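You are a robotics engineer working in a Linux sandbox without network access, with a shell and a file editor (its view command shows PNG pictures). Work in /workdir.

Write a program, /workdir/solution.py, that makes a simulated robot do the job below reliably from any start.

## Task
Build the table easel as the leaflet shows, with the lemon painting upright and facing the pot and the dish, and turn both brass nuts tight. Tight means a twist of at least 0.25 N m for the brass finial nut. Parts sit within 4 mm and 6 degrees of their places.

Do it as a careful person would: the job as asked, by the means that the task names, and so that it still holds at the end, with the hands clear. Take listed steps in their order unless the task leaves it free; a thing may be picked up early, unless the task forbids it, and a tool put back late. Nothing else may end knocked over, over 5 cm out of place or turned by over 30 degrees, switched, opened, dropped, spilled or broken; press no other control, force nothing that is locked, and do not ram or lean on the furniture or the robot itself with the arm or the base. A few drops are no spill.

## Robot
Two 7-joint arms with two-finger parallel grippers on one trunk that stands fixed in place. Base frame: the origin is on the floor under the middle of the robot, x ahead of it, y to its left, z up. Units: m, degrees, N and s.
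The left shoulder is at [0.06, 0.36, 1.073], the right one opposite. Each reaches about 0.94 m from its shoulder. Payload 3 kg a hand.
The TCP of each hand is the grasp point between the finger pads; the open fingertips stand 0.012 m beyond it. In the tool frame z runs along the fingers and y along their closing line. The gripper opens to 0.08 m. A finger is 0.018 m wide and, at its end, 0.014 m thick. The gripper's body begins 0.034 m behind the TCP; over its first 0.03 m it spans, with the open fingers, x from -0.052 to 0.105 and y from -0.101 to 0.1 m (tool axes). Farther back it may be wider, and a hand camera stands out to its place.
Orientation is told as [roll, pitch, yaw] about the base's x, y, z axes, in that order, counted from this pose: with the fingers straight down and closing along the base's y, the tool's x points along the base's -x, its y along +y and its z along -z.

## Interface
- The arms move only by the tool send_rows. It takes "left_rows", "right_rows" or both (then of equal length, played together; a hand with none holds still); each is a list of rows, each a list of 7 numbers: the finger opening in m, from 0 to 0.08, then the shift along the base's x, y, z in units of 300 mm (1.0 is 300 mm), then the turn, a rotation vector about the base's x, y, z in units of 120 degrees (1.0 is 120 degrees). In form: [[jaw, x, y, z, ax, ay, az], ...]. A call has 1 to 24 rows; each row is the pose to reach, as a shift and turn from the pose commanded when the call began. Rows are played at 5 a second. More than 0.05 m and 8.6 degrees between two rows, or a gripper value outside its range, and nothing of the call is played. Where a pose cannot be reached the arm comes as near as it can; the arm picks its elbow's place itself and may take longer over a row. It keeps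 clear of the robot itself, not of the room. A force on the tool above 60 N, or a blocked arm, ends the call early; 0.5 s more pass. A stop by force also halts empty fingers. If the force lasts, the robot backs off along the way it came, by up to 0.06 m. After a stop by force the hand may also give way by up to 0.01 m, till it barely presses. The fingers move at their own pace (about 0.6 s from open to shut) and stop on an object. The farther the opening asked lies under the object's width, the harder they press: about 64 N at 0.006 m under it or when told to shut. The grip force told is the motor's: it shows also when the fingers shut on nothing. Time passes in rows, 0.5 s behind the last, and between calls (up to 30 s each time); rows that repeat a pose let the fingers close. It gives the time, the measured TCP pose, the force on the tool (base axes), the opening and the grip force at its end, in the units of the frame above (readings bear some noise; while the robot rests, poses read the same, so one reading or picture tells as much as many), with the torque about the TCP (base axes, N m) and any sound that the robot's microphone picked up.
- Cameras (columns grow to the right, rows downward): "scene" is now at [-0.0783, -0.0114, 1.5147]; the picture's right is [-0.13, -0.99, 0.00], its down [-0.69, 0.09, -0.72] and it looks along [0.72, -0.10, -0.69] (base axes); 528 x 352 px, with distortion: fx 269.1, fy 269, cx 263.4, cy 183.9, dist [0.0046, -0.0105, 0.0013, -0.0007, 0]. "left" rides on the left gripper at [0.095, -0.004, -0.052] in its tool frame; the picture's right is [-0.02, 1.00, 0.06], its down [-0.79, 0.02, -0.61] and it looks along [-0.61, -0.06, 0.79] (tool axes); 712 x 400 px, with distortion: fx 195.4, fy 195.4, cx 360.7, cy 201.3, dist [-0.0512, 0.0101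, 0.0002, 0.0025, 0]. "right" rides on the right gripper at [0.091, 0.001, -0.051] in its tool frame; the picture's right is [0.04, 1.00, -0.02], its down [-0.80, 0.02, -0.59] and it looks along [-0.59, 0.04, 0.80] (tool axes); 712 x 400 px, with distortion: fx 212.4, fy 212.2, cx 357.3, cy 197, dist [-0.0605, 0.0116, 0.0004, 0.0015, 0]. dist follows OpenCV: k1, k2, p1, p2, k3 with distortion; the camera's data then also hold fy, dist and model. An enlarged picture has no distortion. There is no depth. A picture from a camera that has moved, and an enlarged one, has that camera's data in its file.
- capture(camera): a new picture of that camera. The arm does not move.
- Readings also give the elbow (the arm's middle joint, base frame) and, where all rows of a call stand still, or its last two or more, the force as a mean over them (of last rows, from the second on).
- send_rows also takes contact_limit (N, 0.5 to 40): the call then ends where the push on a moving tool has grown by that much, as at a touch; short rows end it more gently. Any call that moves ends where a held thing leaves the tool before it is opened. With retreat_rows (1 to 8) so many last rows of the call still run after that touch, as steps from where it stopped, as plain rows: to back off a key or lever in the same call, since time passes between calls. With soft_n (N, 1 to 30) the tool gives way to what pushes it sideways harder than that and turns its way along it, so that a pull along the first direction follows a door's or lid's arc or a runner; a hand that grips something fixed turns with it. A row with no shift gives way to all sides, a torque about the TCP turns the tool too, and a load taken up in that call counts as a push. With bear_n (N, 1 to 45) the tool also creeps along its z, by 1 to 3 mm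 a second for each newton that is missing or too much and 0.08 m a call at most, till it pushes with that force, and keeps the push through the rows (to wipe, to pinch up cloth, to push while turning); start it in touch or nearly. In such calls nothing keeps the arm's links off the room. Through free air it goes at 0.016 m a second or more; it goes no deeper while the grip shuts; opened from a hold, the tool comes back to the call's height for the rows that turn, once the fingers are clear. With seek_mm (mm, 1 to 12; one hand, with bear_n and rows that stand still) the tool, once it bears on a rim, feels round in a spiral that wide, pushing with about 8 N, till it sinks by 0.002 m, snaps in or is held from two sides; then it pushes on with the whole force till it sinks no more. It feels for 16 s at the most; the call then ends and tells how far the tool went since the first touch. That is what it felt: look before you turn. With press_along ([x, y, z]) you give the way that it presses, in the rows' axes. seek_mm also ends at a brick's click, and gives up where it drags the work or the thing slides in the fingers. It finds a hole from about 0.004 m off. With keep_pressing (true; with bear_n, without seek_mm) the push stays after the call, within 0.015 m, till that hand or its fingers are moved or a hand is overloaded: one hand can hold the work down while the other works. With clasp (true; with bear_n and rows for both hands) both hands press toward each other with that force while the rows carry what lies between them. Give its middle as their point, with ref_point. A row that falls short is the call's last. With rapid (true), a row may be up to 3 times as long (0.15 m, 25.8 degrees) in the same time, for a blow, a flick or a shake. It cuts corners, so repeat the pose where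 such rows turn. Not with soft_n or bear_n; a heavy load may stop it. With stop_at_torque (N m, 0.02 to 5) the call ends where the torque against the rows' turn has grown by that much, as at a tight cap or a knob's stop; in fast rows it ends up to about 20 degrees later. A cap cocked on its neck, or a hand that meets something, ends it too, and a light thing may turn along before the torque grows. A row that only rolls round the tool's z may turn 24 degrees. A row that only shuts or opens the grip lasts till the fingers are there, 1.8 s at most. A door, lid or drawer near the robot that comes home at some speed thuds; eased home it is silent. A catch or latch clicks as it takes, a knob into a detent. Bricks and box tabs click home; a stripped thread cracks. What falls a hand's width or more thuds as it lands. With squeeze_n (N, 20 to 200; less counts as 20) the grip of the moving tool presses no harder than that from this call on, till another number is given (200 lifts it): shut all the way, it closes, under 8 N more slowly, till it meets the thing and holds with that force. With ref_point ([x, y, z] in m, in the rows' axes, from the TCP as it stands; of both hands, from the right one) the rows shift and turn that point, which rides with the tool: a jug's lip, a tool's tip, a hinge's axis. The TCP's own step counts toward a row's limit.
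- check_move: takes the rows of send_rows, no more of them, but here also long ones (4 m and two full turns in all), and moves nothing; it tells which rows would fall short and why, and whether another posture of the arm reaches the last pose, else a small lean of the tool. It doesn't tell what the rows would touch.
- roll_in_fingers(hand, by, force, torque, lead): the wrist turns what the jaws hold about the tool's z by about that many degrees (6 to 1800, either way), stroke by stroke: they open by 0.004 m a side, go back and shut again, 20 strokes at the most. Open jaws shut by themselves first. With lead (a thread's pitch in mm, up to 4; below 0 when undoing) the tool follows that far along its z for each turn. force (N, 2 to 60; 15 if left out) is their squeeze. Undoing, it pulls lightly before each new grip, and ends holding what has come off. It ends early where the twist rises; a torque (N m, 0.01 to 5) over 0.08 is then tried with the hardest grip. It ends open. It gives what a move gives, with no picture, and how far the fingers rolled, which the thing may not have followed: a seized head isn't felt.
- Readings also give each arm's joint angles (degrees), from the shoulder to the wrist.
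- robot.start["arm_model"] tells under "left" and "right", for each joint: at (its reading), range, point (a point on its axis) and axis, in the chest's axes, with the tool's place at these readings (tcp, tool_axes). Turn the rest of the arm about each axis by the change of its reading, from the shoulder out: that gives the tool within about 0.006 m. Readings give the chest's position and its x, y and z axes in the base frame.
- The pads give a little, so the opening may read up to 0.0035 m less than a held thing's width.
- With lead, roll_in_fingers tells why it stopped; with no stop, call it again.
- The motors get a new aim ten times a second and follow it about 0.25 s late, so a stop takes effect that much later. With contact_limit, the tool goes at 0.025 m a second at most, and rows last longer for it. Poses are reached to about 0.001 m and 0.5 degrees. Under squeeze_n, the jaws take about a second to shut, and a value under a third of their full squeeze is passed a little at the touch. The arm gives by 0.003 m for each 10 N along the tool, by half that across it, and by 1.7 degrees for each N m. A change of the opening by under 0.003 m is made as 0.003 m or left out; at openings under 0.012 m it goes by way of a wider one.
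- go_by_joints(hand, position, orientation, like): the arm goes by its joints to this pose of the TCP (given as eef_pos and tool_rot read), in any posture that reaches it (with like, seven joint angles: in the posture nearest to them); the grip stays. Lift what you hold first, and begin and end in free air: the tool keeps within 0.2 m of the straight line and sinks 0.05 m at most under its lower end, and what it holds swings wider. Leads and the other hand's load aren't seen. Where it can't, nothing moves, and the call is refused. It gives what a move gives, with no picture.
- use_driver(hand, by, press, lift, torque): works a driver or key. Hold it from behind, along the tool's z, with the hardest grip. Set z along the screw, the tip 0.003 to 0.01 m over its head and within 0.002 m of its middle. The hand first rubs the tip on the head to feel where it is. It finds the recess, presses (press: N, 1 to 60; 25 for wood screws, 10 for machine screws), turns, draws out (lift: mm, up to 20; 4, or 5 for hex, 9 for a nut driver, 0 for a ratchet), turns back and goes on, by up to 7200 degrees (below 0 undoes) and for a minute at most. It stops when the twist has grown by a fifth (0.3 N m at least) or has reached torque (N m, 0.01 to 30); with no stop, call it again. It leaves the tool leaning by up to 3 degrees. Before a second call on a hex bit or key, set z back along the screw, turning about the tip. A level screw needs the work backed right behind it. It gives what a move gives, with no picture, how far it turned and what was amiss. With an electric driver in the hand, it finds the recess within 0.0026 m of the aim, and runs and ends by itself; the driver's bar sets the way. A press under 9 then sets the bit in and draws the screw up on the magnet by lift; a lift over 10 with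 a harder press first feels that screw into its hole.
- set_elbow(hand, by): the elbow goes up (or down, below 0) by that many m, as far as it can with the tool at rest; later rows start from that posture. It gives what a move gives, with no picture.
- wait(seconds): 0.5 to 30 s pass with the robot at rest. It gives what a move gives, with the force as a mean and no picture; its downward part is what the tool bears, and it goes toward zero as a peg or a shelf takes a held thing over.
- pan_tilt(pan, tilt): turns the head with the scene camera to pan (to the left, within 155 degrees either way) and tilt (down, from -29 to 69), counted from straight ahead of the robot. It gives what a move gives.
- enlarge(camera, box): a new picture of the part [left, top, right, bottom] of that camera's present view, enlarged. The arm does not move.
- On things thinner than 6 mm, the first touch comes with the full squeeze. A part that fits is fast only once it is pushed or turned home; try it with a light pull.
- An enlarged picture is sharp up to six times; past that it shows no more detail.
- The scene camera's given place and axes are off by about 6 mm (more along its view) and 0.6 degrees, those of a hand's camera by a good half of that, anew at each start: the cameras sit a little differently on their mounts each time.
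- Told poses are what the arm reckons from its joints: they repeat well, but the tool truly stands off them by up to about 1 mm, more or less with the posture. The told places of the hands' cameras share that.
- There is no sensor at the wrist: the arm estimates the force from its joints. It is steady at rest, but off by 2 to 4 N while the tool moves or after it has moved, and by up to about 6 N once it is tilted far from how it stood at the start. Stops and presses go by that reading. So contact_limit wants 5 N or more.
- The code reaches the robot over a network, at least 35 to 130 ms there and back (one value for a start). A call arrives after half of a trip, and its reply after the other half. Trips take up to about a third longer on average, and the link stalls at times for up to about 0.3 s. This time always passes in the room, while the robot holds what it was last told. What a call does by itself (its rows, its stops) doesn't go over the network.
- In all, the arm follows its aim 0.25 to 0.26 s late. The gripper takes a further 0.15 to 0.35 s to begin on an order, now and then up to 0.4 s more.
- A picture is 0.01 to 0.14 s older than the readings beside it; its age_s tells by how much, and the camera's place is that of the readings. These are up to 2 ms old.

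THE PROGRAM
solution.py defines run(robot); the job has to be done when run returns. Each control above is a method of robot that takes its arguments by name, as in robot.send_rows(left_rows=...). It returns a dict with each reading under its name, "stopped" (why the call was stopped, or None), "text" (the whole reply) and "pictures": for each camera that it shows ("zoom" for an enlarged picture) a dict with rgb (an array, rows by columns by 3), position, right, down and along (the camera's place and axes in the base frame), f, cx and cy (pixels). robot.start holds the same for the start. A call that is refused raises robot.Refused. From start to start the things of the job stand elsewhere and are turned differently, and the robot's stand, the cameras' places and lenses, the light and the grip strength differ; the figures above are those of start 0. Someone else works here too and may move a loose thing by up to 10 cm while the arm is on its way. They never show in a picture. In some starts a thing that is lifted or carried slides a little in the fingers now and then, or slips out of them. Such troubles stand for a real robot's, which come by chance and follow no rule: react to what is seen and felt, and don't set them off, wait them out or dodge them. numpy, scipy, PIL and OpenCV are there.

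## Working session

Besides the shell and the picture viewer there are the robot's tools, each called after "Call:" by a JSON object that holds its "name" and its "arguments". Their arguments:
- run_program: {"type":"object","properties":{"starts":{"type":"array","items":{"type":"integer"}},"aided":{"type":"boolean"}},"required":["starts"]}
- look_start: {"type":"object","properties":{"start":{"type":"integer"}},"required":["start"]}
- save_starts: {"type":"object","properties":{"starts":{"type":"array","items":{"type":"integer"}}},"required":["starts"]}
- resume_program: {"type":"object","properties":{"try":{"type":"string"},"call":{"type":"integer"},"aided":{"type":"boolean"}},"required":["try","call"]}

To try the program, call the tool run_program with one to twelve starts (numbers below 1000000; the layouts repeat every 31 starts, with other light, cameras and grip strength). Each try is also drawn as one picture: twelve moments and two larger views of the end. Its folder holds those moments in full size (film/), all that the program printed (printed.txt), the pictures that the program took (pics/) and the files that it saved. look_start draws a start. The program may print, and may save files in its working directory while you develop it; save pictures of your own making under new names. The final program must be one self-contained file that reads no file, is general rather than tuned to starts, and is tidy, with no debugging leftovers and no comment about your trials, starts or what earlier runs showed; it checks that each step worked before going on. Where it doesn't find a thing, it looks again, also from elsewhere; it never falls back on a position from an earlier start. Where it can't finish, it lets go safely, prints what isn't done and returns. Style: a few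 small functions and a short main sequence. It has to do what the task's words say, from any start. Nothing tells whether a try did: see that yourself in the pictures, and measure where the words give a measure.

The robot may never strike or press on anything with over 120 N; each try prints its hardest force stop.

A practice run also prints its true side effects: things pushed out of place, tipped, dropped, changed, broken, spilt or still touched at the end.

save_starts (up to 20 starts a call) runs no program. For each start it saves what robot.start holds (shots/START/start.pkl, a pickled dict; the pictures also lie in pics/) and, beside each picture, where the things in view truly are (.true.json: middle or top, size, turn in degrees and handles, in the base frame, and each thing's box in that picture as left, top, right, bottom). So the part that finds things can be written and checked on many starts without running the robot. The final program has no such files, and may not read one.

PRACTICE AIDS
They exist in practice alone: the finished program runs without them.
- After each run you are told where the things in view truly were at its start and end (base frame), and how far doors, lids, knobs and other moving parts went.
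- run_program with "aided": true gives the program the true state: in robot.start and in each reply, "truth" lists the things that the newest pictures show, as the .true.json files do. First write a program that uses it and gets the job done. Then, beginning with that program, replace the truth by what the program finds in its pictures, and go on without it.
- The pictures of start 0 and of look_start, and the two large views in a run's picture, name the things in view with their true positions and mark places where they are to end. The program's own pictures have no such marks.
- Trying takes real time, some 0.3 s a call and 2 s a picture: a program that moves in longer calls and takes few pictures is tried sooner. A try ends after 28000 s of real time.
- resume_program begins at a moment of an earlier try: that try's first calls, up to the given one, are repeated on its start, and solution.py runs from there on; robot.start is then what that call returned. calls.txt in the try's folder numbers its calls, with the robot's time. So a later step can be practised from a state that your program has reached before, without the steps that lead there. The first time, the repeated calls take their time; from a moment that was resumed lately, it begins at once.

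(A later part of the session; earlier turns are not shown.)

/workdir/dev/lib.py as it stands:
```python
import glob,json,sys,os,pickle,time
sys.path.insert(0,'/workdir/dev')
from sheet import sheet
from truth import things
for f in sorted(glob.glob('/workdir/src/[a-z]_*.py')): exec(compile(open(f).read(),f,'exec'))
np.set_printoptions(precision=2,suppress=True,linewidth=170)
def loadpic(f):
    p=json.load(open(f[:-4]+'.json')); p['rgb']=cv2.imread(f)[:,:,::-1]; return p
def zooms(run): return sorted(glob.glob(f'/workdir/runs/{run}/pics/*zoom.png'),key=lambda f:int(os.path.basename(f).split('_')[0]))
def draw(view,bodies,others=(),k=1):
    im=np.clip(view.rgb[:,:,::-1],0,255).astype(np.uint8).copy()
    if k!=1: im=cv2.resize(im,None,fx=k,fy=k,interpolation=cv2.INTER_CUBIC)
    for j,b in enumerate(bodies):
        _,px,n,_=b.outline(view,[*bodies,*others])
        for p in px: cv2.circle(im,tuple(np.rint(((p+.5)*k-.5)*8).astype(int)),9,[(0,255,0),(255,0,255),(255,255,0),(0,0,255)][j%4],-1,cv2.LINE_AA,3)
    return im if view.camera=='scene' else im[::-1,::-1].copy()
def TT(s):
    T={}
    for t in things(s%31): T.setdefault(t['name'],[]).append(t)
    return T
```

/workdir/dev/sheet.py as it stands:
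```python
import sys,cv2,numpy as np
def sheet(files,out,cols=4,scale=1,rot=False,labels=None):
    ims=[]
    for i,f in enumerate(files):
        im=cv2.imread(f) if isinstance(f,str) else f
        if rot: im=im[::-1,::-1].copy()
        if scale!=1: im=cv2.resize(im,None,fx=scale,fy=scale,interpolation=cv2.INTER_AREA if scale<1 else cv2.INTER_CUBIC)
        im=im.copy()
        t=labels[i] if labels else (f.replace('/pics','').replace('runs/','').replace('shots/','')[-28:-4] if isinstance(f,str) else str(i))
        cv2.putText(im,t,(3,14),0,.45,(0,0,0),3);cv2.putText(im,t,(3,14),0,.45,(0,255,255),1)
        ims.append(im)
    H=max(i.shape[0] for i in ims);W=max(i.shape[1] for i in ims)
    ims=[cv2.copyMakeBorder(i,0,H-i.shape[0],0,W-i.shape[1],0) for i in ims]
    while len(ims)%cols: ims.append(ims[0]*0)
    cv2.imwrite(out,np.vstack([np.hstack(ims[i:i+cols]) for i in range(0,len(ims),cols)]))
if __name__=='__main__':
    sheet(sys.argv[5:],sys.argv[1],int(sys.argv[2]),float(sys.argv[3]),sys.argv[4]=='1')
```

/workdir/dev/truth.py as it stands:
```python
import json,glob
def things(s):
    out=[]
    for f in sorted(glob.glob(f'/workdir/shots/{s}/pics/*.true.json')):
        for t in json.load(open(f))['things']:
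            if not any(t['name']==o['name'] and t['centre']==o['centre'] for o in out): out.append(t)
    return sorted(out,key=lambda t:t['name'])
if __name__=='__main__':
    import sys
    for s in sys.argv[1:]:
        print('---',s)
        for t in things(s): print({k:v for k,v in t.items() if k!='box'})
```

Call:
{"name": "run_program", "arguments": {"starts": [93,94,95,96,97,98,99,100,101,102,103,104], "aided": true}}

```text
start 93: the program ran to its end; ended at 25 s after 24 calls; force stops 0; side effects: none; picture: runs/011_start93/film.png
truly, at the start (base frame, m): easel base middle [0.781, -0.079, 0.754], turned -114.0 degrees; easel upright middle [0.887, -0.3, 0.848], turned 57.0 degrees; easel brace middle [0.841, -0.27, 0.784], turned -123.0 degrees; ledge peg middle [0.591, -0.129, 0.745], turned -94.0 degrees; easel upright middle [0.858, -0.344, 0.848], turned 57.0 degrees; easel brace middle [0.812, -0.314, 0.784], turned -123.0 degrees; ledge peg middle [0.537, -0.359, 0.745], turned -154.0 degrees; easel ledge middle [0.815, 0.162, 0.749], turned -16.0 degrees; lemon painting middle [0.662, 0.169, 0.787], turned 48.0 degrees; dark clamp bar middle [0.797, 0.069, 0.749], turned -32.0 degrees; easel head rail middle [0.781, 0.276, 0.748], turned -20.0 degrees; blue water pot middle [0.702, -0.323, 0.76], turned 7.0 degrees; white paint dish middle [0.76, -0.418, 0.75], turned -19.0 degrees; brass finial nut middle [0.699, -0.442, 0.748], turned -61.0 degrees; brass finial nut middle [0.657, -0.199, 0.748], turned -44.0 degrees; slotted block middle [0.662, 0.169, 0.751], turned -132.0 degrees
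truly, at the end (base frame, m): easel base middle [0.781, -0.079, 0.754], turned -114.0 degrees; easel upright middle [0.887, -0.3, 0.848], turned 57.0 degrees; easel brace middle [0.841, -0.27, 0.784], turned -123.0 degrees; ledge peg middle [0.591, -0.129, 0.745], turned -94.0 degrees; easel upright middle [0.858, -0.344, 0.848], turned 57.0 degrees; easel brace middle [0.812, -0.314, 0.784], turned -123.0 degrees; ledge peg middle [0.537, -0.359, 0.745], turned -154.0 degrees; easel ledge middle [0.815, 0.162, 0.749], turned -16.0 degrees; lemon painting middle [0.662, 0.169, 0.787], turned 48.0 degrees; dark clamp bar middle [0.797, 0.069, 0.749], turned -32.0 degrees; easel head rail middle [0.781, 0.276, 0.748], turned -20.0 degrees; blue water pot middle [0.702, -0.323, 0.76], turned 7.0 degrees; white paint dish middle [0.76, -0.418, 0.75], turned -19.0 degrees; brass finial nut middle [0.699, -0.442, 0.748], turned -61.0 degrees; brass finial nut middle [0.657, -0.199, 0.748], turned -44.0 degrees

start 94: the program ran to its end; ended at 22 s after 24 calls; force stops 0; side effects: none; picture: runs/011_start94/film.png
truly, at the start (base frame, m): easel base middle [0.741, 0.011, 0.752], turned -101.0 degrees; easel upright middle [0.803, -0.167, 0.849], turned 107.0 degrees; easel brace middle [0.75, -0.183, 0.782], turned -73.0 degrees; ledge peg middle [0.63, -0.239, 0.743], turned 161.0 degrees; easel upright middle [0.819, -0.218, 0.849], turned 107.0 degrees; easel brace middle [0.765, -0.235, 0.782], turned -73.0 degrees; ledge peg middle [0.583, -0.199, 0.743], turned -75.0 degrees; easel ledge middle [0.803, 0.219, 0.747], turned 170.0 degrees; lemon painting middle [0.605, 0.224, 0.785], turned 94.0 degrees; dark clamp bar middle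 [0.796, 0.145, 0.746], turned 163.0 degrees; easel head rail middle [0.764, 0.339, 0.745], turned -4.0 degrees; blue water pot middle [0.687, -0.327, 0.758], turned -9.0 degrees; white paint dish middle [0.887, -0.285, 0.748], turned 3.0 degrees; brass finial nut middle [0.599, -0.077, 0.745], turned -107.0 degrees; brass finial nut middle [0.69, -0.377, 0.745], turned -88.0 degrees; slotted block middle [0.605, 0.224, 0.749], turned -86.0 degrees
truly, at the end (base frame, m): easel base middle [0.741, 0.011, 0.752], turned -101.0 degrees; easel upright middle [0.803, -0.167, 0.849], turned 107.0 degrees; easel brace middle [0.75, -0.183, 0.782], turned -73.0 degrees; ledge peg middle [0.63, -0.239, 0.743], turned 161.0 degrees; easel upright middle [0.819, -0.218, 0.849], turned 107.0 degrees; easel brace middle [0.765, -0.235, 0.782], turned -73.0 degrees; ledge peg middle [0.583, -0.199, 0.743], turned -75.0 degrees; easel ledge middle [0.803, 0.219, 0.747], turned 170.0 degrees; lemon painting middle [0.605, 0.224, 0.785], turned 94.0 degrees; dark clamp bar middle [0.796, 0.145, 0.746], turned 163.0 degrees; easel head rail middle [0.764, 0.339, 0.745], turned -4.0 degrees; blue water pot middle [0.687, -0.327, 0.758], turned -9.0 degrees; white paint dish middle [0.887, -0.285, 0.748], turned 3.0 degrees; brass finial nut middle [0.599, -0.077, 0.745], turned -107.0 degrees; brass finial nut middle [0.69, -0.377, 0.745], turned -88.0 degrees

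start 95: the program ran to its end; ended at 24 s after 24 calls; force stops 0; side effects: none; picture: runs/011_start95/film.png
truly, at the start (base frame, m): easel base middle [0.701, 0.014, 0.745], turned -89.0 degrees; easel upright middle [0.892, -0.192, 0.839], turned 78.0 degrees; easel brace middle [0.839, -0.18, 0.775], turned -102.0 degrees; ledge peg middle [0.736, -0.352, 0.737], turned -38.0 degrees; easel upright middle [0.881, -0.243, 0.839], turned 78.0 degrees; easel brace middle [0.828, -0.231, 0.775], turned 77.0 degrees; ledge peg middle [0.669, -0.127, 0.737], turned 172.0 degrees; easel ledge middle [0.798, 0.253, 0.74], turned -7.0 degrees; lemon painting middle [0.592, 0.24, 0.778], turned 79.0 degrees; dark clamp bar middle [0.77, 0.156, 0.74], turned -8.0 degrees; easel head rail middle [0.745, 0.35, 0.739], turned -19.0 degrees; blue water pot middle [0.646, -0.292, 0.752], turned 15.0 degrees; white paint dish middle [0.723, -0.234, 0.741], turned -41.0 degrees; brass finial nut middle [0.563, -0.194, 0.739], turned -99.0 degrees; brass finial nut middle [0.653, -0.209, 0.739], turned -114.0 degrees; slotted block middle [0.592, 0.24, 0.742], turned -101.0 degrees
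truly, at the end (base frame, m): easel base middle [0.701, 0.014, 0.745], turned -89.0 degrees; easel upright middle [0.892, -0.192, 0.839], turned 78.0 degrees; easel brace middle [0.839, -0.18, 0.775], turned -102.0 degrees; ledge peg middle [0.736, -0.352, 0.737], turned -38.0 degrees; easel upright middle [0.881, -0.243, 0.839], turned 78.0 degrees; easel brace middle [0.828, -0.231, 0.775], turned 77.0 degrees; ledge peg middle [0.669, -0.127, 0.737], turned 172.0 degrees; easel ledge middle [0.798, 0.253, 0.74], turned -7.0 degrees; lemon painting middle [0.592, 0.24, 0.778], turned 79.0 degrees; dark clamp bar middle [0.77, 0.156, 0.74], turned -8.0 degrees; easel head rail middle [0.745, 0.35, 0.739], turned -19.0 degrees; blue water pot middle [0.646, -0.292, 0.752], turned 15.0 degrees; white paint dish middle [0.723, -0.234, 0.741], turned -41.0 degrees; brass finial nut middle [0.563, -0.194, 0.739], turned -99.0 degrees; brass finial nut middle [0.653, -0.209, 0.739], turned -114.0 degrees

start 96: the program ran to its end; ended at 23 s after 24 calls; force stops 0; side effects: none; picture: runs/011_start96/film.png
truly, at the start (base frame, m): easel base middle [0.726, 0.083, 0.757], turned -75.0 degrees; easel upright middle [0.877, -0.062, 0.851], turned 109.0 degrees; easel brace middle [0.826, -0.079, 0.787], turned -71.0 degrees; ledge peg middle [0.638, -0.279, 0.749], turned -32.0 degrees; easel upright middle [0.894, -0.111, 0.851], turned 109.0 degrees; easel brace middle [0.843, -0.128, 0.787], turned -71.0 degrees; ledge peg middle [0.595, 0.024, 0.749], turned 143.0 degrees; easel ledge middle [0.762, 0.444, 0.753], turned 175.0 degrees; lemon painting middle [0.579, 0.29, 0.79], turned 127.0 degrees; dark clamp bar middle [0.751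, 0.239, 0.752], turned -157.0 degrees; easel head rail middle [0.762, 0.319, 0.751], turned 4.0 degrees; blue water pot middle [0.742, -0.155, 0.764], turned 12.0 degrees; white paint dish middle [0.721, -0.238, 0.753], turned -31.0 degrees; brass finial nut middle [0.72, -0.106, 0.751], turned -117.0 degrees; brass finial nut middle [0.603, -0.152, 0.751], turned -69.0 degrees; slotted block middle [0.579, 0.29, 0.754], turned -53.0 degrees
truly, at the end (base frame, m): easel base middle [0.726, 0.083, 0.757], turned -75.0 degrees; easel upright middle [0.877, -0.062, 0.851], turned 109.0 degrees; easel brace middle [0.826, -0.079, 0.787], turned -71.0 degrees; ledge peg middle [0.638, -0.279, 0.749], turned -32.0 degrees; easel upright middle [0.894, -0.111, 0.851], turned 109.0 degrees; easel brace middle [0.843, -0.128, 0.787], turned -71.0 degrees; ledge peg middle [0.595, 0.024, 0.749], turned 143.0 degrees; easel ledge middle [0.762, 0.444, 0.753], turned 175.0 degrees; lemon painting middle [0.579, 0.29, 0.79], turned 127.0 degrees; dark clamp bar middle [0.751, 0.239, 0.752], turned -157.0 degrees; easel head rail middle [0.762, 0.319, 0.751], turned 4.0 degrees; blue water pot middle [0.742, -0.155, 0.764], turned 12.0 degrees; white paint dish middle [0.721, -0.238, 0.753], turned -31.0 degrees; brass finial nut middle [0.72, -0.106, 0.751], turned -117.0 degrees; brass finial nut middle [0.603, -0.152, 0.751], turned -69.0 degrees

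start 97: the program ran to its end; ended at 23 s after 24 calls; force stops 0; side effects: none; picture: runs/011_start97/film.png
truly, at the start (base frame, m): easel base middle [0.773, -0.005, 0.753], turned -79.0 degrees; easel upright middle [0.774, -0.187, 0.85], turned 76.0 degrees; easel brace middle [0.72, -0.174, 0.783], turned -104.0 degrees; ledge peg middle [0.593, -0.322, 0.744], turned -153.0 degrees; easel upright middle [0.761, -0.239, 0.85], turned 76.0 degrees; easel brace middle [0.707, -0.226, 0.783], turned -104.0 degrees; ledge peg middle [0.569, -0.142, 0.744], turned -45.0 degrees; easel ledge middle [0.775, 0.137, 0.748], turned 9.0 degrees; lemon painting middle [0.631, 0.186, 0.786], turned 99.0 degrees; dark clamp bar middle [0.777, 0.219, 0.747], turned -9.0 degrees; easel head rail middle [0.74, 0.289, 0.746], turned -22.0 degrees; blue water pot middle [0.72, -0.365, 0.759], turned 29.0 degrees; white paint dish middle [0.675, -0.302, 0.749], turned -27.0 degrees; brass finial nut middle [0.628, -0.07, 0.746], turned -88.0 degrees; brass finial nut middle [0.829, -0.307, 0.746], turned -109.0 degrees; slotted block middle [0.631, 0.186, 0.75], turned -81.0 degrees
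truly, at the end (base frame, m): easel base middle [0.773, -0.005, 0.753], turned -79.0 degrees; easel upright middle [0.774, -0.187, 0.85], turned 76.0 degrees; easel brace middle [0.72, -0.174, 0.783], turned -104.0 degrees; ledge peg middle [0.593, -0.322, 0.744], turned -153.0 degrees; easel upright middle [0.761, -0.239, 0.85], turned 76.0 degrees; easel brace middle [0.707, -0.226, 0.783], turned -104.0 degrees; ledge peg middle [0.569, -0.142, 0.744], turned -45.0 degrees; easel ledge middle [0.775, 0.137, 0.748], turned 9.0 degrees; lemon painting middle [0.631, 0.186, 0.786], turned 99.0 degrees; dark clamp bar middle [0.777, 0.219, 0.747], turned -9.0 degrees; easel head rail middle [0.74, 0.289, 0.746], turned -22.0 degrees; blue water pot middle [0.72, -0.365, 0.759], turned 29.0 degrees; white paint dish middle [0.675, -0.302, 0.749], turned -27.0 degrees; brass finial nut middle [0.628, -0.07, 0.746], turned -88.0 degrees; brass finial nut middle [0.829, -0.307, 0.746], turned -109.0 degrees

start 98: the program ran to its end; ended at 24 s after 24 calls; force stops 0; side effects: none; picture: runs/011_start98/film.png
truly, at the start (base frame, m): easel base middle [0.675, 0.11, 0.75], turned -76.0 degrees; easel upright middle [0.777, -0.045, 0.846], turned 78.0 degrees; easel brace middle [0.722, -0.034, 0.781], turned -102.0 degrees; ledge peg middle [0.608, -0.041, 0.742], turned -111.0 degrees; easel upright middle [0.766, -0.098, 0.846], turned 78.0 degrees; easel brace middle [0.712, -0.087, 0.781], turned -102.0 degrees; ledge peg middle [0.646, -0.149, 0.742], turned 179.0 degrees; easel ledge middle [0.744, 0.367, 0.746], turned 9.0 degrees; lemon painting middle [0.576, 0.35, 0.784], turned 124.0 degrees; dark clamp bar middle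 [0.75, 0.278, 0.745], turned 12.0 degrees; easel head rail middle [0.751, 0.424, 0.744], turned 4.0 degrees; blue water pot middle [0.754, -0.166, 0.757], turned -7.0 degrees; white paint dish middle [0.752, -0.267, 0.747], turned 7.0 degrees; brass finial nut middle [0.612, -0.111, 0.744], turned -80.0 degrees; brass finial nut middle [0.684, -0.268, 0.744], turned -87.0 degrees; slotted block middle [0.576, 0.35, 0.748], turned -56.0 degrees
truly, at the end (base frame, m): easel base middle [0.675, 0.11, 0.75], turned -76.0 degrees; easel upright middle [0.777, -0.045, 0.846], turned 78.0 degrees; easel brace middle [0.722, -0.034, 0.781], turned -102.0 degrees; ledge peg middle [0.608, -0.041, 0.742], turned -111.0 degrees; easel upright middle [0.766, -0.098, 0.846], turned 78.0 degrees; easel brace middle [0.712, -0.087, 0.781], turned -102.0 degrees; ledge peg middle [0.646, -0.149, 0.742], turned 179.0 degrees; easel ledge middle [0.744, 0.367, 0.746], turned 9.0 degrees; lemon painting middle [0.576, 0.35, 0.784], turned 124.0 degrees; dark clamp bar middle [0.75, 0.278, 0.745], turned 12.0 degrees; easel head rail middle [0.751, 0.424, 0.744], turned 4.0 degrees; blue water pot middle [0.754, -0.166, 0.757], turned -7.0 degrees; white paint dish middle [0.752, -0.267, 0.747], turned 7.0 degrees; brass finial nut middle [0.612, -0.111, 0.744], turned -80.0 degrees; brass finial nut middle [0.684, -0.268, 0.744], turned -87.0 degrees

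start 99: the program ran to its end; ended at 24 s after 24 calls; force stops 0; side effects: none; picture: runs/011_start99/film.png
truly, at the start (base frame, m): easel base middle [0.782, 0.079, 0.76], turned -90.0 degrees; easel upright middle [0.854, -0.08, 0.856], turned 86.0 degrees; easel brace middle [0.799, -0.076, 0.79], turned -94.0 degrees; ledge peg middle [0.585, 0.036, 0.751], turned -104.0 degrees; easel upright middle [0.851, -0.133, 0.856], turned 86.0 degrees; easel brace middle [0.795, -0.13, 0.79], turned -94.0 degrees; ledge peg middle [0.62, -0.106, 0.751], turned -120.0 degrees; easel ledge middle [0.682, 0.255, 0.755], turned 3.0 degrees; lemon painting middle [0.598, 0.356, 0.793], turned 103.0 degrees; dark clamp bar middle [0.757, 0.336, 0.754], turned 19.0 degrees; easel head rail middle [0.78, 0.442, 0.753], turned 2.0 degrees; blue water pot middle [0.709, -0.231, 0.766], turned 23.0 degrees; white paint dish middle [0.715, -0.088, 0.756], turned 3.0 degrees; brass finial nut middle [0.843, -0.263, 0.753], turned -94.0 degrees; brass finial nut middle [0.644, -0.284, 0.753], turned -129.0 degrees; slotted block middle [0.598, 0.356, 0.757], turned -77.0 degrees
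truly, at the end (base frame, m): easel base middle [0.782, 0.079, 0.76], turned -90.0 degrees; easel upright middle [0.854, -0.08, 0.856], turned 86.0 degrees; easel brace middle [0.799, -0.076, 0.79], turned -94.0 degrees; ledge peg middle [0.585, 0.036, 0.751], turned -104.0 degrees; easel upright middle [0.851, -0.133, 0.856], turned 86.0 degrees; easel brace middle [0.795, -0.13, 0.79], turned -94.0 degrees; ledge peg middle [0.62, -0.106, 0.751], turned -120.0 degrees; easel ledge middle [0.682, 0.255, 0.755], turned 3.0 degrees; lemon painting middle [0.598, 0.356, 0.793], turned 103.0 degrees; dark clamp bar middle [0.757, 0.336, 0.754], turned 19.0 degrees; easel head rail middle [0.78, 0.442, 0.753], turned 2.0 degrees; blue water pot middle [0.709, -0.231, 0.766], turned 23.0 degrees; white paint dish middle [0.715, -0.088, 0.756], turned 3.0 degrees; brass finial nut middle [0.843, -0.263, 0.753], turned -94.0 degrees; brass finial nut middle [0.644, -0.284, 0.753], turned -129.0 degrees

start 100: the program ran to its end; ended at 24 s after 24 calls; force stops 0; side effects: none; picture: runs/011_start100/film.png
truly, at the start (base frame, m): easel base middle [0.764, -0.025, 0.743], turned -72.0 degrees; easel upright middle [0.843, -0.191, 0.839], turned 76.0 degrees; easel brace middle [0.79, -0.177, 0.773], turned -104.0 degrees; ledge peg middle [0.594, -0.069, 0.735], turned -112.0 degrees; easel upright middle [0.83, -0.242, 0.839], turned 76.0 degrees; easel brace middle [0.777, -0.228, 0.773], turned -104.0 degrees; ledge peg middle [0.829, -0.343, 0.735], turned 31.0 degrees; easel ledge middle [0.798, 0.26, 0.738], turned 162.0 degrees; lemon painting middle [0.619, 0.205, 0.776], turned 88.0 degrees; dark clamp bar middle [0.815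, 0.147, 0.738], turned -176.0 degrees; easel head rail middle [0.799, 0.339, 0.737], turned -26.0 degrees; blue water pot middle [0.677, -0.342, 0.75], turned -19.0 degrees; white paint dish middle [0.582, -0.15, 0.739], turned 20.0 degrees; brass finial nut middle [0.613, -0.206, 0.737], turned -56.0 degrees; brass finial nut middle [0.581, -0.359, 0.737], turned -122.0 degrees; slotted block middle [0.619, 0.205, 0.74], turned -92.0 degrees
truly, at the end (base frame, m): easel base middle [0.764, -0.025, 0.743], turned -72.0 degrees; easel upright middle [0.843, -0.191, 0.839], turned 76.0 degrees; easel brace middle [0.79, -0.177, 0.773], turned -104.0 degrees; ledge peg middle [0.594, -0.069, 0.735], turned -112.0 degrees; easel upright middle [0.83, -0.242, 0.839], turned 76.0 degrees; easel brace middle [0.777, -0.228, 0.773], turned -104.0 degrees; ledge peg middle [0.829, -0.343, 0.735], turned 31.0 degrees; easel ledge middle [0.798, 0.26, 0.738], turned 162.0 degrees; lemon painting middle [0.619, 0.205, 0.776], turned 88.0 degrees; dark clamp bar middle [0.815, 0.147, 0.738], turned -176.0 degrees; easel head rail middle [0.799, 0.339, 0.737], turned -26.0 degrees; blue water pot middle [0.677, -0.342, 0.75], turned -19.0 degrees; white paint dish middle [0.582, -0.15, 0.739], turned 20.0 degrees; brass finial nut middle [0.613, -0.206, 0.737], turned -56.0 degrees; brass finial nut middle [0.581, -0.359, 0.737], turned -122.0 degrees

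start 101: the program ran to its end; ended at 23 s after 24 calls; force stops 0; side effects: none; picture: runs/011_start101/film.png
truly, at the start (base frame, m): easel base middle [0.744, -0.038, 0.759], turned -88.0 degrees; easel upright middle [0.75, -0.23, 0.859], turned 68.0 degrees; easel brace middle [0.697, -0.208, 0.79], turned -112.0 degrees; ledge peg middle [0.595, -0.292, 0.75], turned 33.0 degrees; easel upright middle [0.729, -0.281, 0.859], turned -21.0 degrees; easel brace middle [0.676, -0.259, 0.79], turned -112.0 degrees; ledge peg middle [0.565, -0.229, 0.75], turned -74.0 degrees; easel ledge middle [0.772, 0.132, 0.754], turned -9.0 degrees; lemon painting middle [0.618, 0.243, 0.793], turned 118.0 degrees; dark clamp bar middle [0.828, 0.204, 0.753], turned -7.0 degrees; easel head rail middle [0.838, 0.295, 0.752], turned -7.0 degrees; blue water pot middle [0.647, -0.352, 0.766], turned -1.0 degrees; white paint dish middle [0.881, -0.363, 0.755], turned 11.0 degrees; brass finial nut middle [0.549, -0.311, 0.752], turned -60.0 degrees; brass finial nut middle [0.558, -0.157, 0.752], turned -98.0 degrees; parts block middle [0.709, -0.243, 0.761], turned -112.0 degrees
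truly, at the end (base frame, m): easel base middle [0.744, -0.038, 0.759], turned -88.0 degrees; easel upright middle [0.75, -0.23, 0.859], turned 68.0 degrees; easel brace middle [0.697, -0.208, 0.79], turned -112.0 degrees; ledge peg middle [0.595, -0.292, 0.75], turned 33.0 degrees; easel upright middle [0.729, -0.281, 0.859], turned -21.0 degrees; easel brace middle [0.676, -0.259, 0.79], turned -112.0 degrees; ledge peg middle [0.565, -0.229, 0.75], turned -74.0 degrees; easel ledge middle [0.772, 0.132, 0.754], turned -9.0 degrees; lemon painting middle [0.618, 0.243, 0.793], turned 118.0 degrees; dark clamp bar middle [0.828, 0.204, 0.753], turned -7.0 degrees; easel head rail middle [0.838, 0.295, 0.752], turned -7.0 degrees; blue water pot middle [0.647, -0.352, 0.766], turned -1.0 degrees; white paint dish middle [0.881, -0.363, 0.755], turned 11.0 degrees; brass finial nut middle [0.549, -0.311, 0.752], turned -60.0 degrees; brass finial nut middle [0.558, -0.157, 0.752], turned -98.0 degrees

start 102: the program ran to its end; ended at 23 s after 24 calls; force stops 0; side effects: none; picture: runs/011_start102/film.png
truly, at the start (base frame, m): easel base middle [0.745, -0.046, 0.749], turned -71.0 degrees; easel upright middle [0.813, -0.227, 0.848], turned 77.0 degrees; easel brace middle [0.758, -0.213, 0.781], turned -103.0 degrees; ledge peg middle [0.663, -0.271, 0.741], turned -21.0 degrees; easel upright middle [0.8, -0.28, 0.848], turned 77.0 degrees; easel brace middle [0.745, -0.267, 0.781], turned -103.0 degrees; ledge peg middle [0.578, -0.224, 0.741], turned -92.0 degrees; easel ledge middle [0.783, 0.125, 0.744], turned 2.0 degrees; lemon painting middle [0.593, 0.234, 0.783], turned 97.0 degrees; dark clamp bar middle [0.752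, 0.236, 0.744], turned 4.0 degrees; easel head rail middle [0.759, 0.346, 0.743], turned -11.0 degrees; blue water pot middle [0.683, -0.356, 0.756], turned -1.0 degrees; white paint dish middle [0.901, -0.307, 0.745], turned -11.0 degrees; brass finial nut middle [0.601, -0.271, 0.743], turned -137.0 degrees; brass finial nut middle [0.565, -0.112, 0.743], turned -47.0 degrees; slotted block middle [0.593, 0.234, 0.746], turned -83.0 degrees
truly, at the end (base frame, m): easel base middle [0.745, -0.046, 0.749], turned -71.0 degrees; easel upright middle [0.813, -0.227, 0.848], turned 77.0 degrees; easel brace middle [0.758, -0.213, 0.781], turned -103.0 degrees; ledge peg middle [0.663, -0.271, 0.741], turned -21.0 degrees; easel upright middle [0.8, -0.28, 0.848], turned 77.0 degrees; easel brace middle [0.745, -0.267, 0.781], turned -103.0 degrees; ledge peg middle [0.578, -0.224, 0.741], turned -92.0 degrees; easel ledge middle [0.783, 0.125, 0.744], turned 2.0 degrees; lemon painting middle [0.593, 0.234, 0.783], turned 97.0 degrees; dark clamp bar middle [0.752, 0.236, 0.744], turned 4.0 degrees; easel head rail middle [0.759, 0.346, 0.743], turned -11.0 degrees; blue water pot middle [0.683, -0.356, 0.756], turned -1.0 degrees; white paint dish middle [0.901, -0.307, 0.745], turned -11.0 degrees; brass finial nut middle [0.601, -0.271, 0.743], turned -137.0 degrees; brass finial nut middle [0.565, -0.112, 0.743], turned -47.0 degrees

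start 103: the program ran to its end; ended at 24 s after 24 calls; force stops 0; side effects: none; picture: runs/011_start103/film.png
truly, at the start (base frame, m): easel base middle [0.707, -0.015, 0.744], turned -82.0 degrees; easel upright middle [0.961, -0.168, 0.839], turned 71.0 degrees; easel brace middle [0.91, -0.15, 0.774], turned -109.0 degrees; ledge peg middle [0.652, -0.174, 0.736], turned -99.0 degrees; easel upright middle [0.944, -0.217, 0.839], turned 71.0 degrees; easel brace middle [0.893, -0.2, 0.774], turned -109.0 degrees; ledge peg middle [0.583, -0.195, 0.736], turned -102.0 degrees; easel ledge middle [0.779, 0.232, 0.74], turned 4.0 degrees; lemon painting middle [0.616, 0.239, 0.777], turned 122.0 degrees; dark clamp bar middle [0.784, 0.164, 0.739], turned 7.0 degrees; easel head rail middle [0.804, 0.331, 0.738], turned -29.0 degrees; blue water pot middle [0.808, -0.187, 0.751], turned -4.0 degrees; white paint dish middle [0.573, -0.265, 0.741], turned -44.0 degrees; brass finial nut middle [0.573, -0.123, 0.738], turned -87.0 degrees; brass finial nut middle [0.718, -0.279, 0.738], turned -78.0 degrees; slotted block middle [0.616, 0.239, 0.741], turned -58.0 degrees
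truly, at the end (base frame, m): easel base middle [0.707, -0.015, 0.744], turned -82.0 degrees; easel upright middle [0.961, -0.168, 0.839], turned 71.0 degrees; easel brace middle [0.91, -0.15, 0.774], turned -109.0 degrees; ledge peg middle [0.652, -0.174, 0.736], turned -99.0 degrees; easel upright middle [0.944, -0.217, 0.839], turned 71.0 degrees; easel brace middle [0.893, -0.2, 0.774], turned -109.0 degrees; ledge peg middle [0.583, -0.195, 0.736], turned -102.0 degrees; easel ledge middle [0.779, 0.232, 0.74], turned 4.0 degrees; lemon painting middle [0.616, 0.239, 0.777], turned 122.0 degrees; dark clamp bar middle [0.784, 0.164, 0.739], turned 7.0 degrees; easel head rail middle [0.804, 0.331, 0.738], turned -29.0 degrees; blue water pot middle [0.808, -0.187, 0.751], turned -4.0 degrees; white paint dish middle [0.573, -0.265, 0.741], turned -44.0 degrees; brass finial nut middle [0.573, -0.123, 0.738], turned -87.0 degrees; brass finial nut middle [0.718, -0.279, 0.738], turned -78.0 degrees

start 104: the program ran to its end; ended at 25 s after 24 calls; force stops 0; side effects: none; picture: runs/011_start104/film.png
truly, at the start (base frame, m): easel base middle [0.724, -0.038, 0.762], turned -87.0 degrees; easel upright middle [0.872, -0.25, 0.86], turned 165.0 degrees; easel brace middle [0.817, -0.238, 0.793], turned -102.0 degrees; ledge peg middle [0.701, -0.192, 0.753], turned -17.0 degrees; easel upright middle [0.861, -0.303, 0.86], turned 78.0 degrees; easel brace middle [0.806, -0.291, 0.793], turned -102.0 degrees; ledge peg middle [0.574, -0.285, 0.753], turned 164.0 degrees; easel ledge middle [0.772, 0.184, 0.757], turned -5.0 degrees; lemon painting middle [0.609, 0.229, 0.796], turned 100.0 degrees; dark clamp bar middle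 [0.804, 0.115, 0.757], turned 8.0 degrees; easel head rail middle [0.81, 0.289, 0.756], turned -23.0 degrees; blue water pot middle [0.716, -0.415, 0.769], turned 9.0 degrees; white paint dish middle [0.698, -0.289, 0.758], turned 5.0 degrees; brass finial nut middle [0.599, -0.368, 0.756], turned -110.0 degrees; brass finial nut middle [0.582, -0.179, 0.756], turned -123.0 degrees; parts block middle [0.835, -0.27, 0.764], turned -102.0 degrees
truly, at the end (base frame, m): easel base middle [0.724, -0.038, 0.762], turned -87.0 degrees; easel upright middle [0.872, -0.25, 0.86], turned 165.0 degrees; easel brace middle [0.817, -0.238, 0.793], turned -102.0 degrees; ledge peg middle [0.701, -0.192, 0.753], turned -17.0 degrees; easel upright middle [0.861, -0.303, 0.86], turned 78.0 degrees; easel brace middle [0.806, -0.291, 0.793], turned -102.0 degrees; ledge peg middle [0.574, -0.285, 0.753], turned 164.0 degrees; easel ledge middle [0.772, 0.184, 0.757], turned -5.0 degrees; lemon painting middle [0.609, 0.229, 0.796], turned 100.0 degrees; dark clamp bar middle [0.804, 0.115, 0.757], turned 8.0 degrees; easel head rail middle [0.81, 0.289, 0.756], turned -23.0 degrees; blue water pot middle [0.716, -0.415, 0.769], turned 9.0 degrees; white paint dish middle [0.698, -0.289, 0.758], turned 5.0 degrees; brass finial nut middle [0.599, -0.368, 0.756], turned -110.0 degrees; brass finial nut middle [0.582, -0.179, 0.756], turned -123.0 degrees
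```

```bash
cd /workdir && cat runs/011_start93/log.txt | cut -c1-400 && ls runs/011_start93/pics/*.png | xargs -n1 basename | tr '\n' ' ' && cat > /tmp/v.py <<'EOF'
import sys; sys.path.insert(0,'/workdir/dev')
from lib import *
run=sys.argv[1]
fs=sorted(glob.glob(f'/workdir/runs/{run}/pics/*.png'))[3:]
ims=[]
for f in fs:
    p=loadpic(f); im=p['rgb'][:,:,::-1]
    ims.append(im if p['down'][2]<0 else im[::-1,::-1])
sheet(ims,'/workdir/dev/s.png',3,.85)
EOF
python /tmp/v.py 011_start93
```

```text
dict_keys(['stopped', 'text', 'time', 'left_eef_pos', 'left_tool_rot', 'left_ft_force', 'left_torque', 'left_width', 'left_grasp_force', 'left_joint angles', 'left_elbow', 'right_eef_pos', 'right_tool_rot', 'right_ft_force', 'right_torque', 'right_width', 'right_grasp_force', 'right_joint angles', 'right_elbow', 'chest position', 'chest axes', 'head pan, tilt', 'truth', 'pictures']) dict_keys([])
 t 11.2 [ 740.1  250.5 1199.1] [0.0, 9.9, -90.1] F [0.0, -0.1, -0.3] T [0.11, 0.09, 0.1] w 0.0801 0.1 
 t 18.5 [ 740.2 -250.1 1199.9] [0.0, 10.1, 90.0] F [-2.5, 0.0, -0.7] T [-0.11, -0.14, -0.14] w 0.0801 0.1 
time: 24.6
left_eef_pos: [0.4206, 0.2698, 1.27]
left_tool_rot: [0.3, 0.2, -0.2]
left_ft_force: [2.4, -1.0, -1.2]
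left_torque: [0.23, 0.11, -0.02]
left_width: 0.0801
left_grasp_force: 0.1
left_joint angles: [15.4, -31.9, -0.9, 120.4, -0.7, 91.7, 14.5]
left_elbow: [-0.0331, 0.3869, 1.3851]
right_eef_pos: [0.737, -0.2702, 1.2697]
right_tool_rot: [0.0, 0.0, 0.0]
right_ft_force: [-0.4, 0.7, -1.4]
right_torque: [-0.02, -0.01, 0.12]
right_width: 0.0801
right_grasp_force: 0.1
right_joint angles: [4.4, 39.8, 8.8, 29.7, -6.0, 110.8, 9.0]
right_elbow: [0.323, -0.327, 1.264]
right hand out of reach, approached as far as the arm can: row 8 (row 8: the arm is stretched; short by 0.036 m and 0.0 degrees)
right joints allow a turn about the tool's z of: [110.0, -220.0]
chest position: [-0.0001, -0.0, 1.073]
chest axes: [[1.0, 0.0, 0.0001], [0.0, 1.0, 0.0], [-0.0001, 0.0, 1.0]]
head pan, tilt: [0.0, 43.1]
['stopped', 'text', 'time', 'left_eef_pos', 'left_tool_rot', 'left_ft_force', 'left_torque', 'left_width', 'left_grasp_force', 'left_joint angles', 'left_elbow', 'right_eef_pos', 'right_tool_rot', 'right_ft_force', 'right_torque', 'right_width', 'right_grasp_force', 'right_joint angles', 'right_elbow', 'chest position', 'chest axes', 'head pan, tilt', 'truth', 'pictures', 'arm_model', "left joints
000_left.png 000_right.png 000_scene.png 007_scene.png 008_zoom.png 009_zoom.png 010_zoom.png 011_zoom.png 012_zoom.png 013_zoom.png 014_scene.png 016_zoom.png 017_zoom.png 018_left.png 022_zoom.png 023_zoom.png 024_right.png 
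```

View /workdir/dev/s.png

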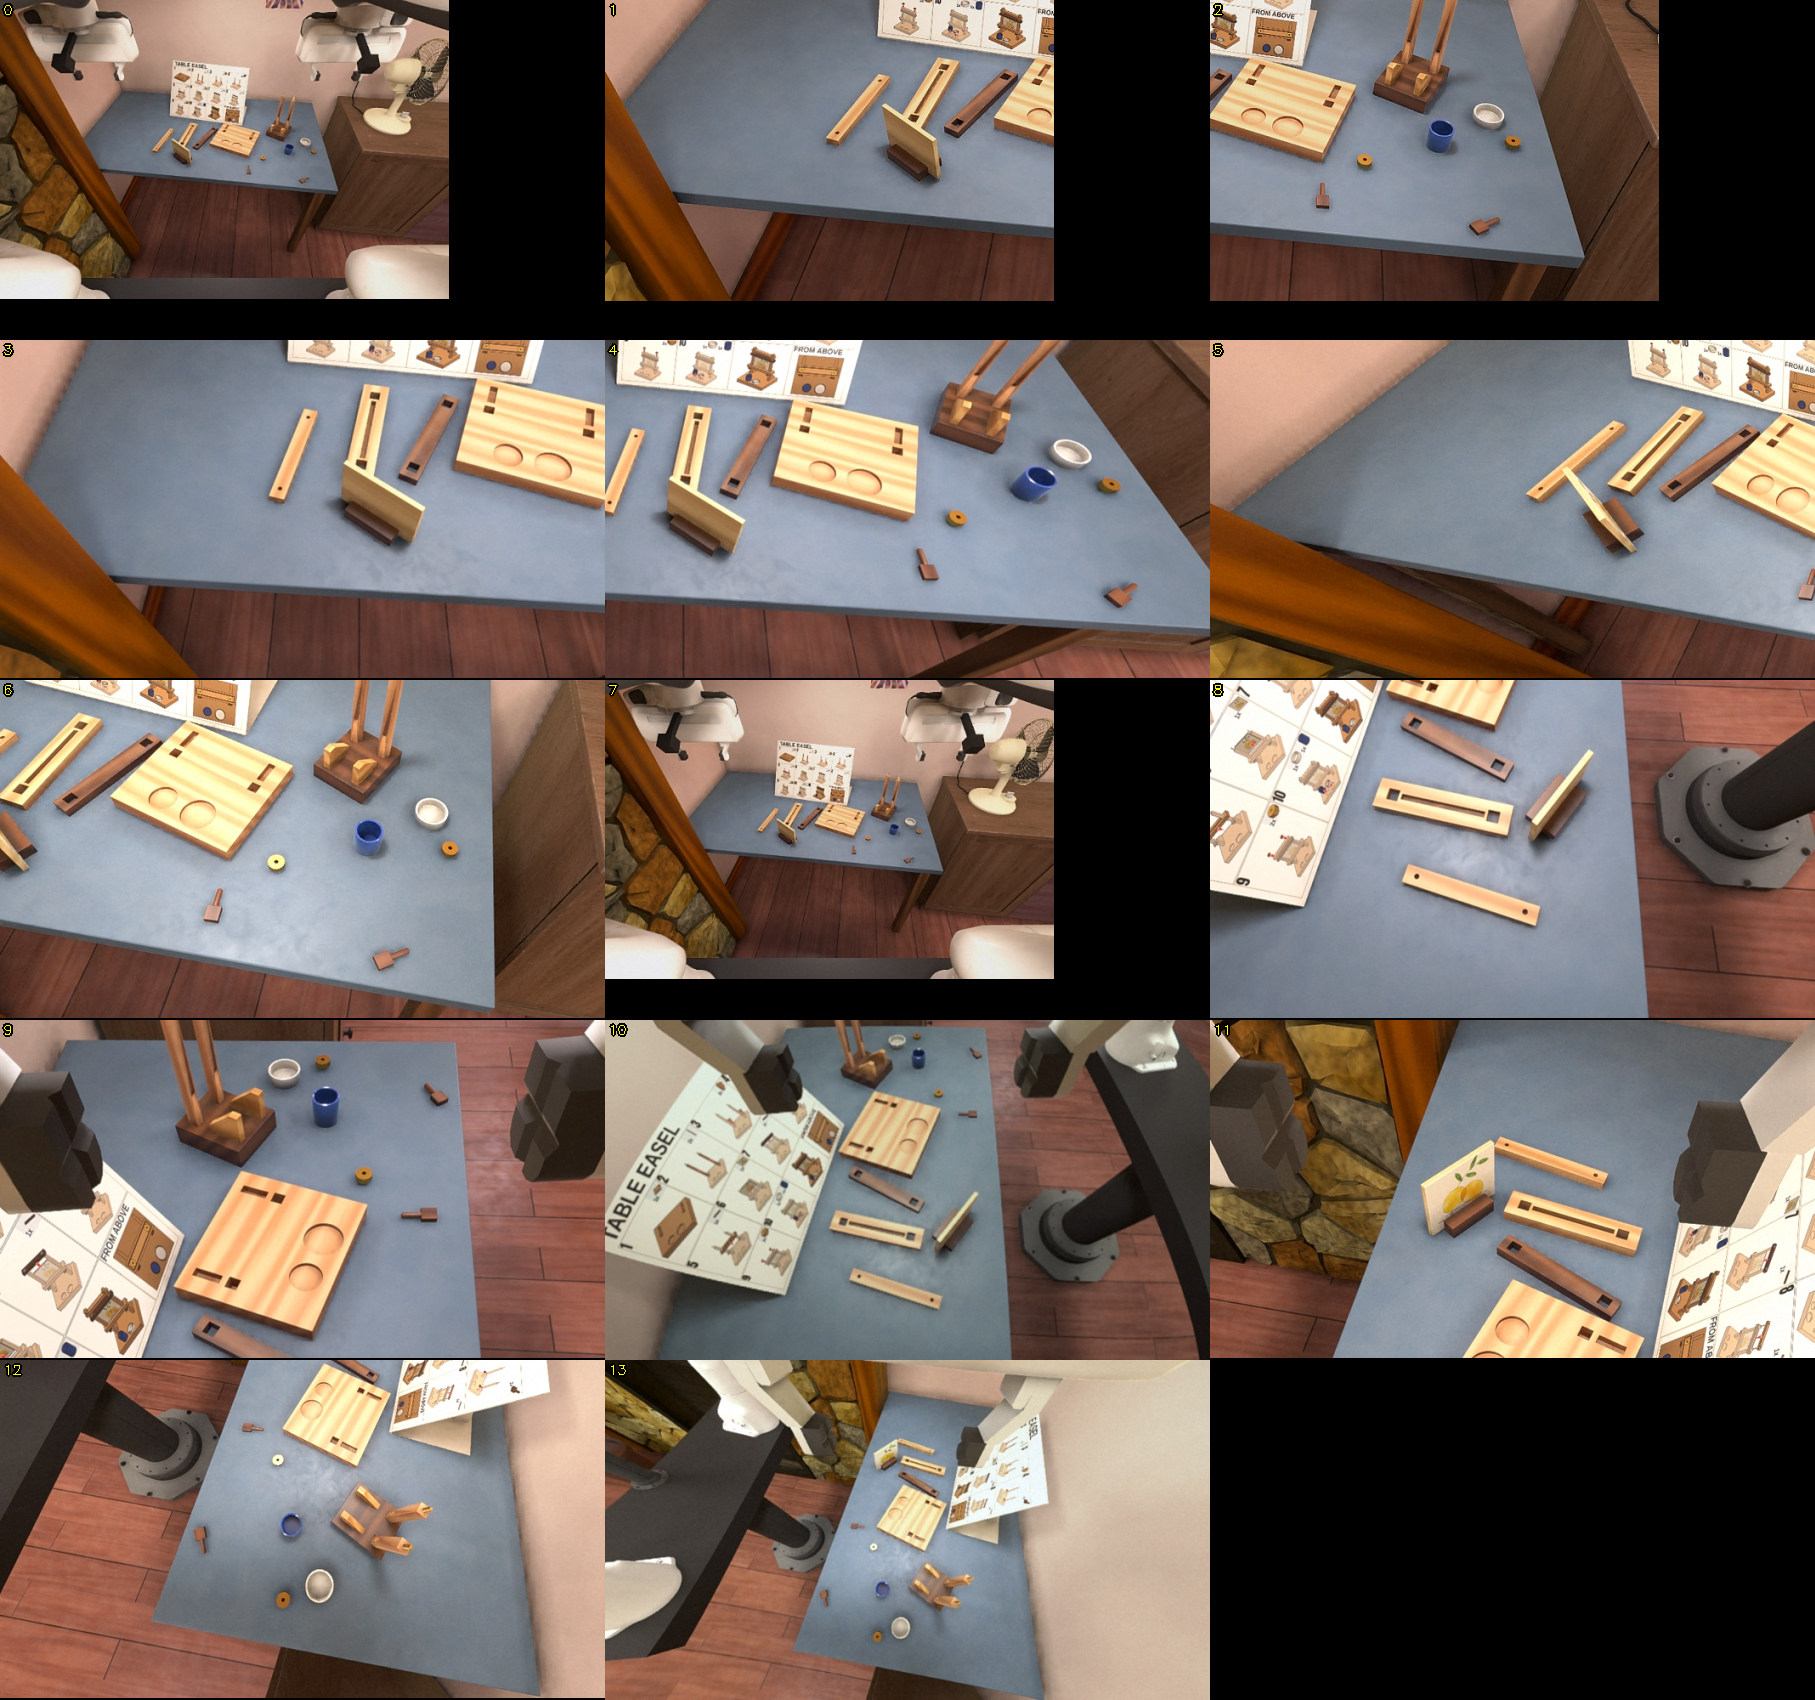

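```bash
cd /workdir && python dev/sheet.py dev/s.png 3 1.1 0 $(for s in 94 95 96 97 98 99 100 103 104; do echo runs/011_start$s/pics/014_scene.png; done)
```

```text
(no output)
```

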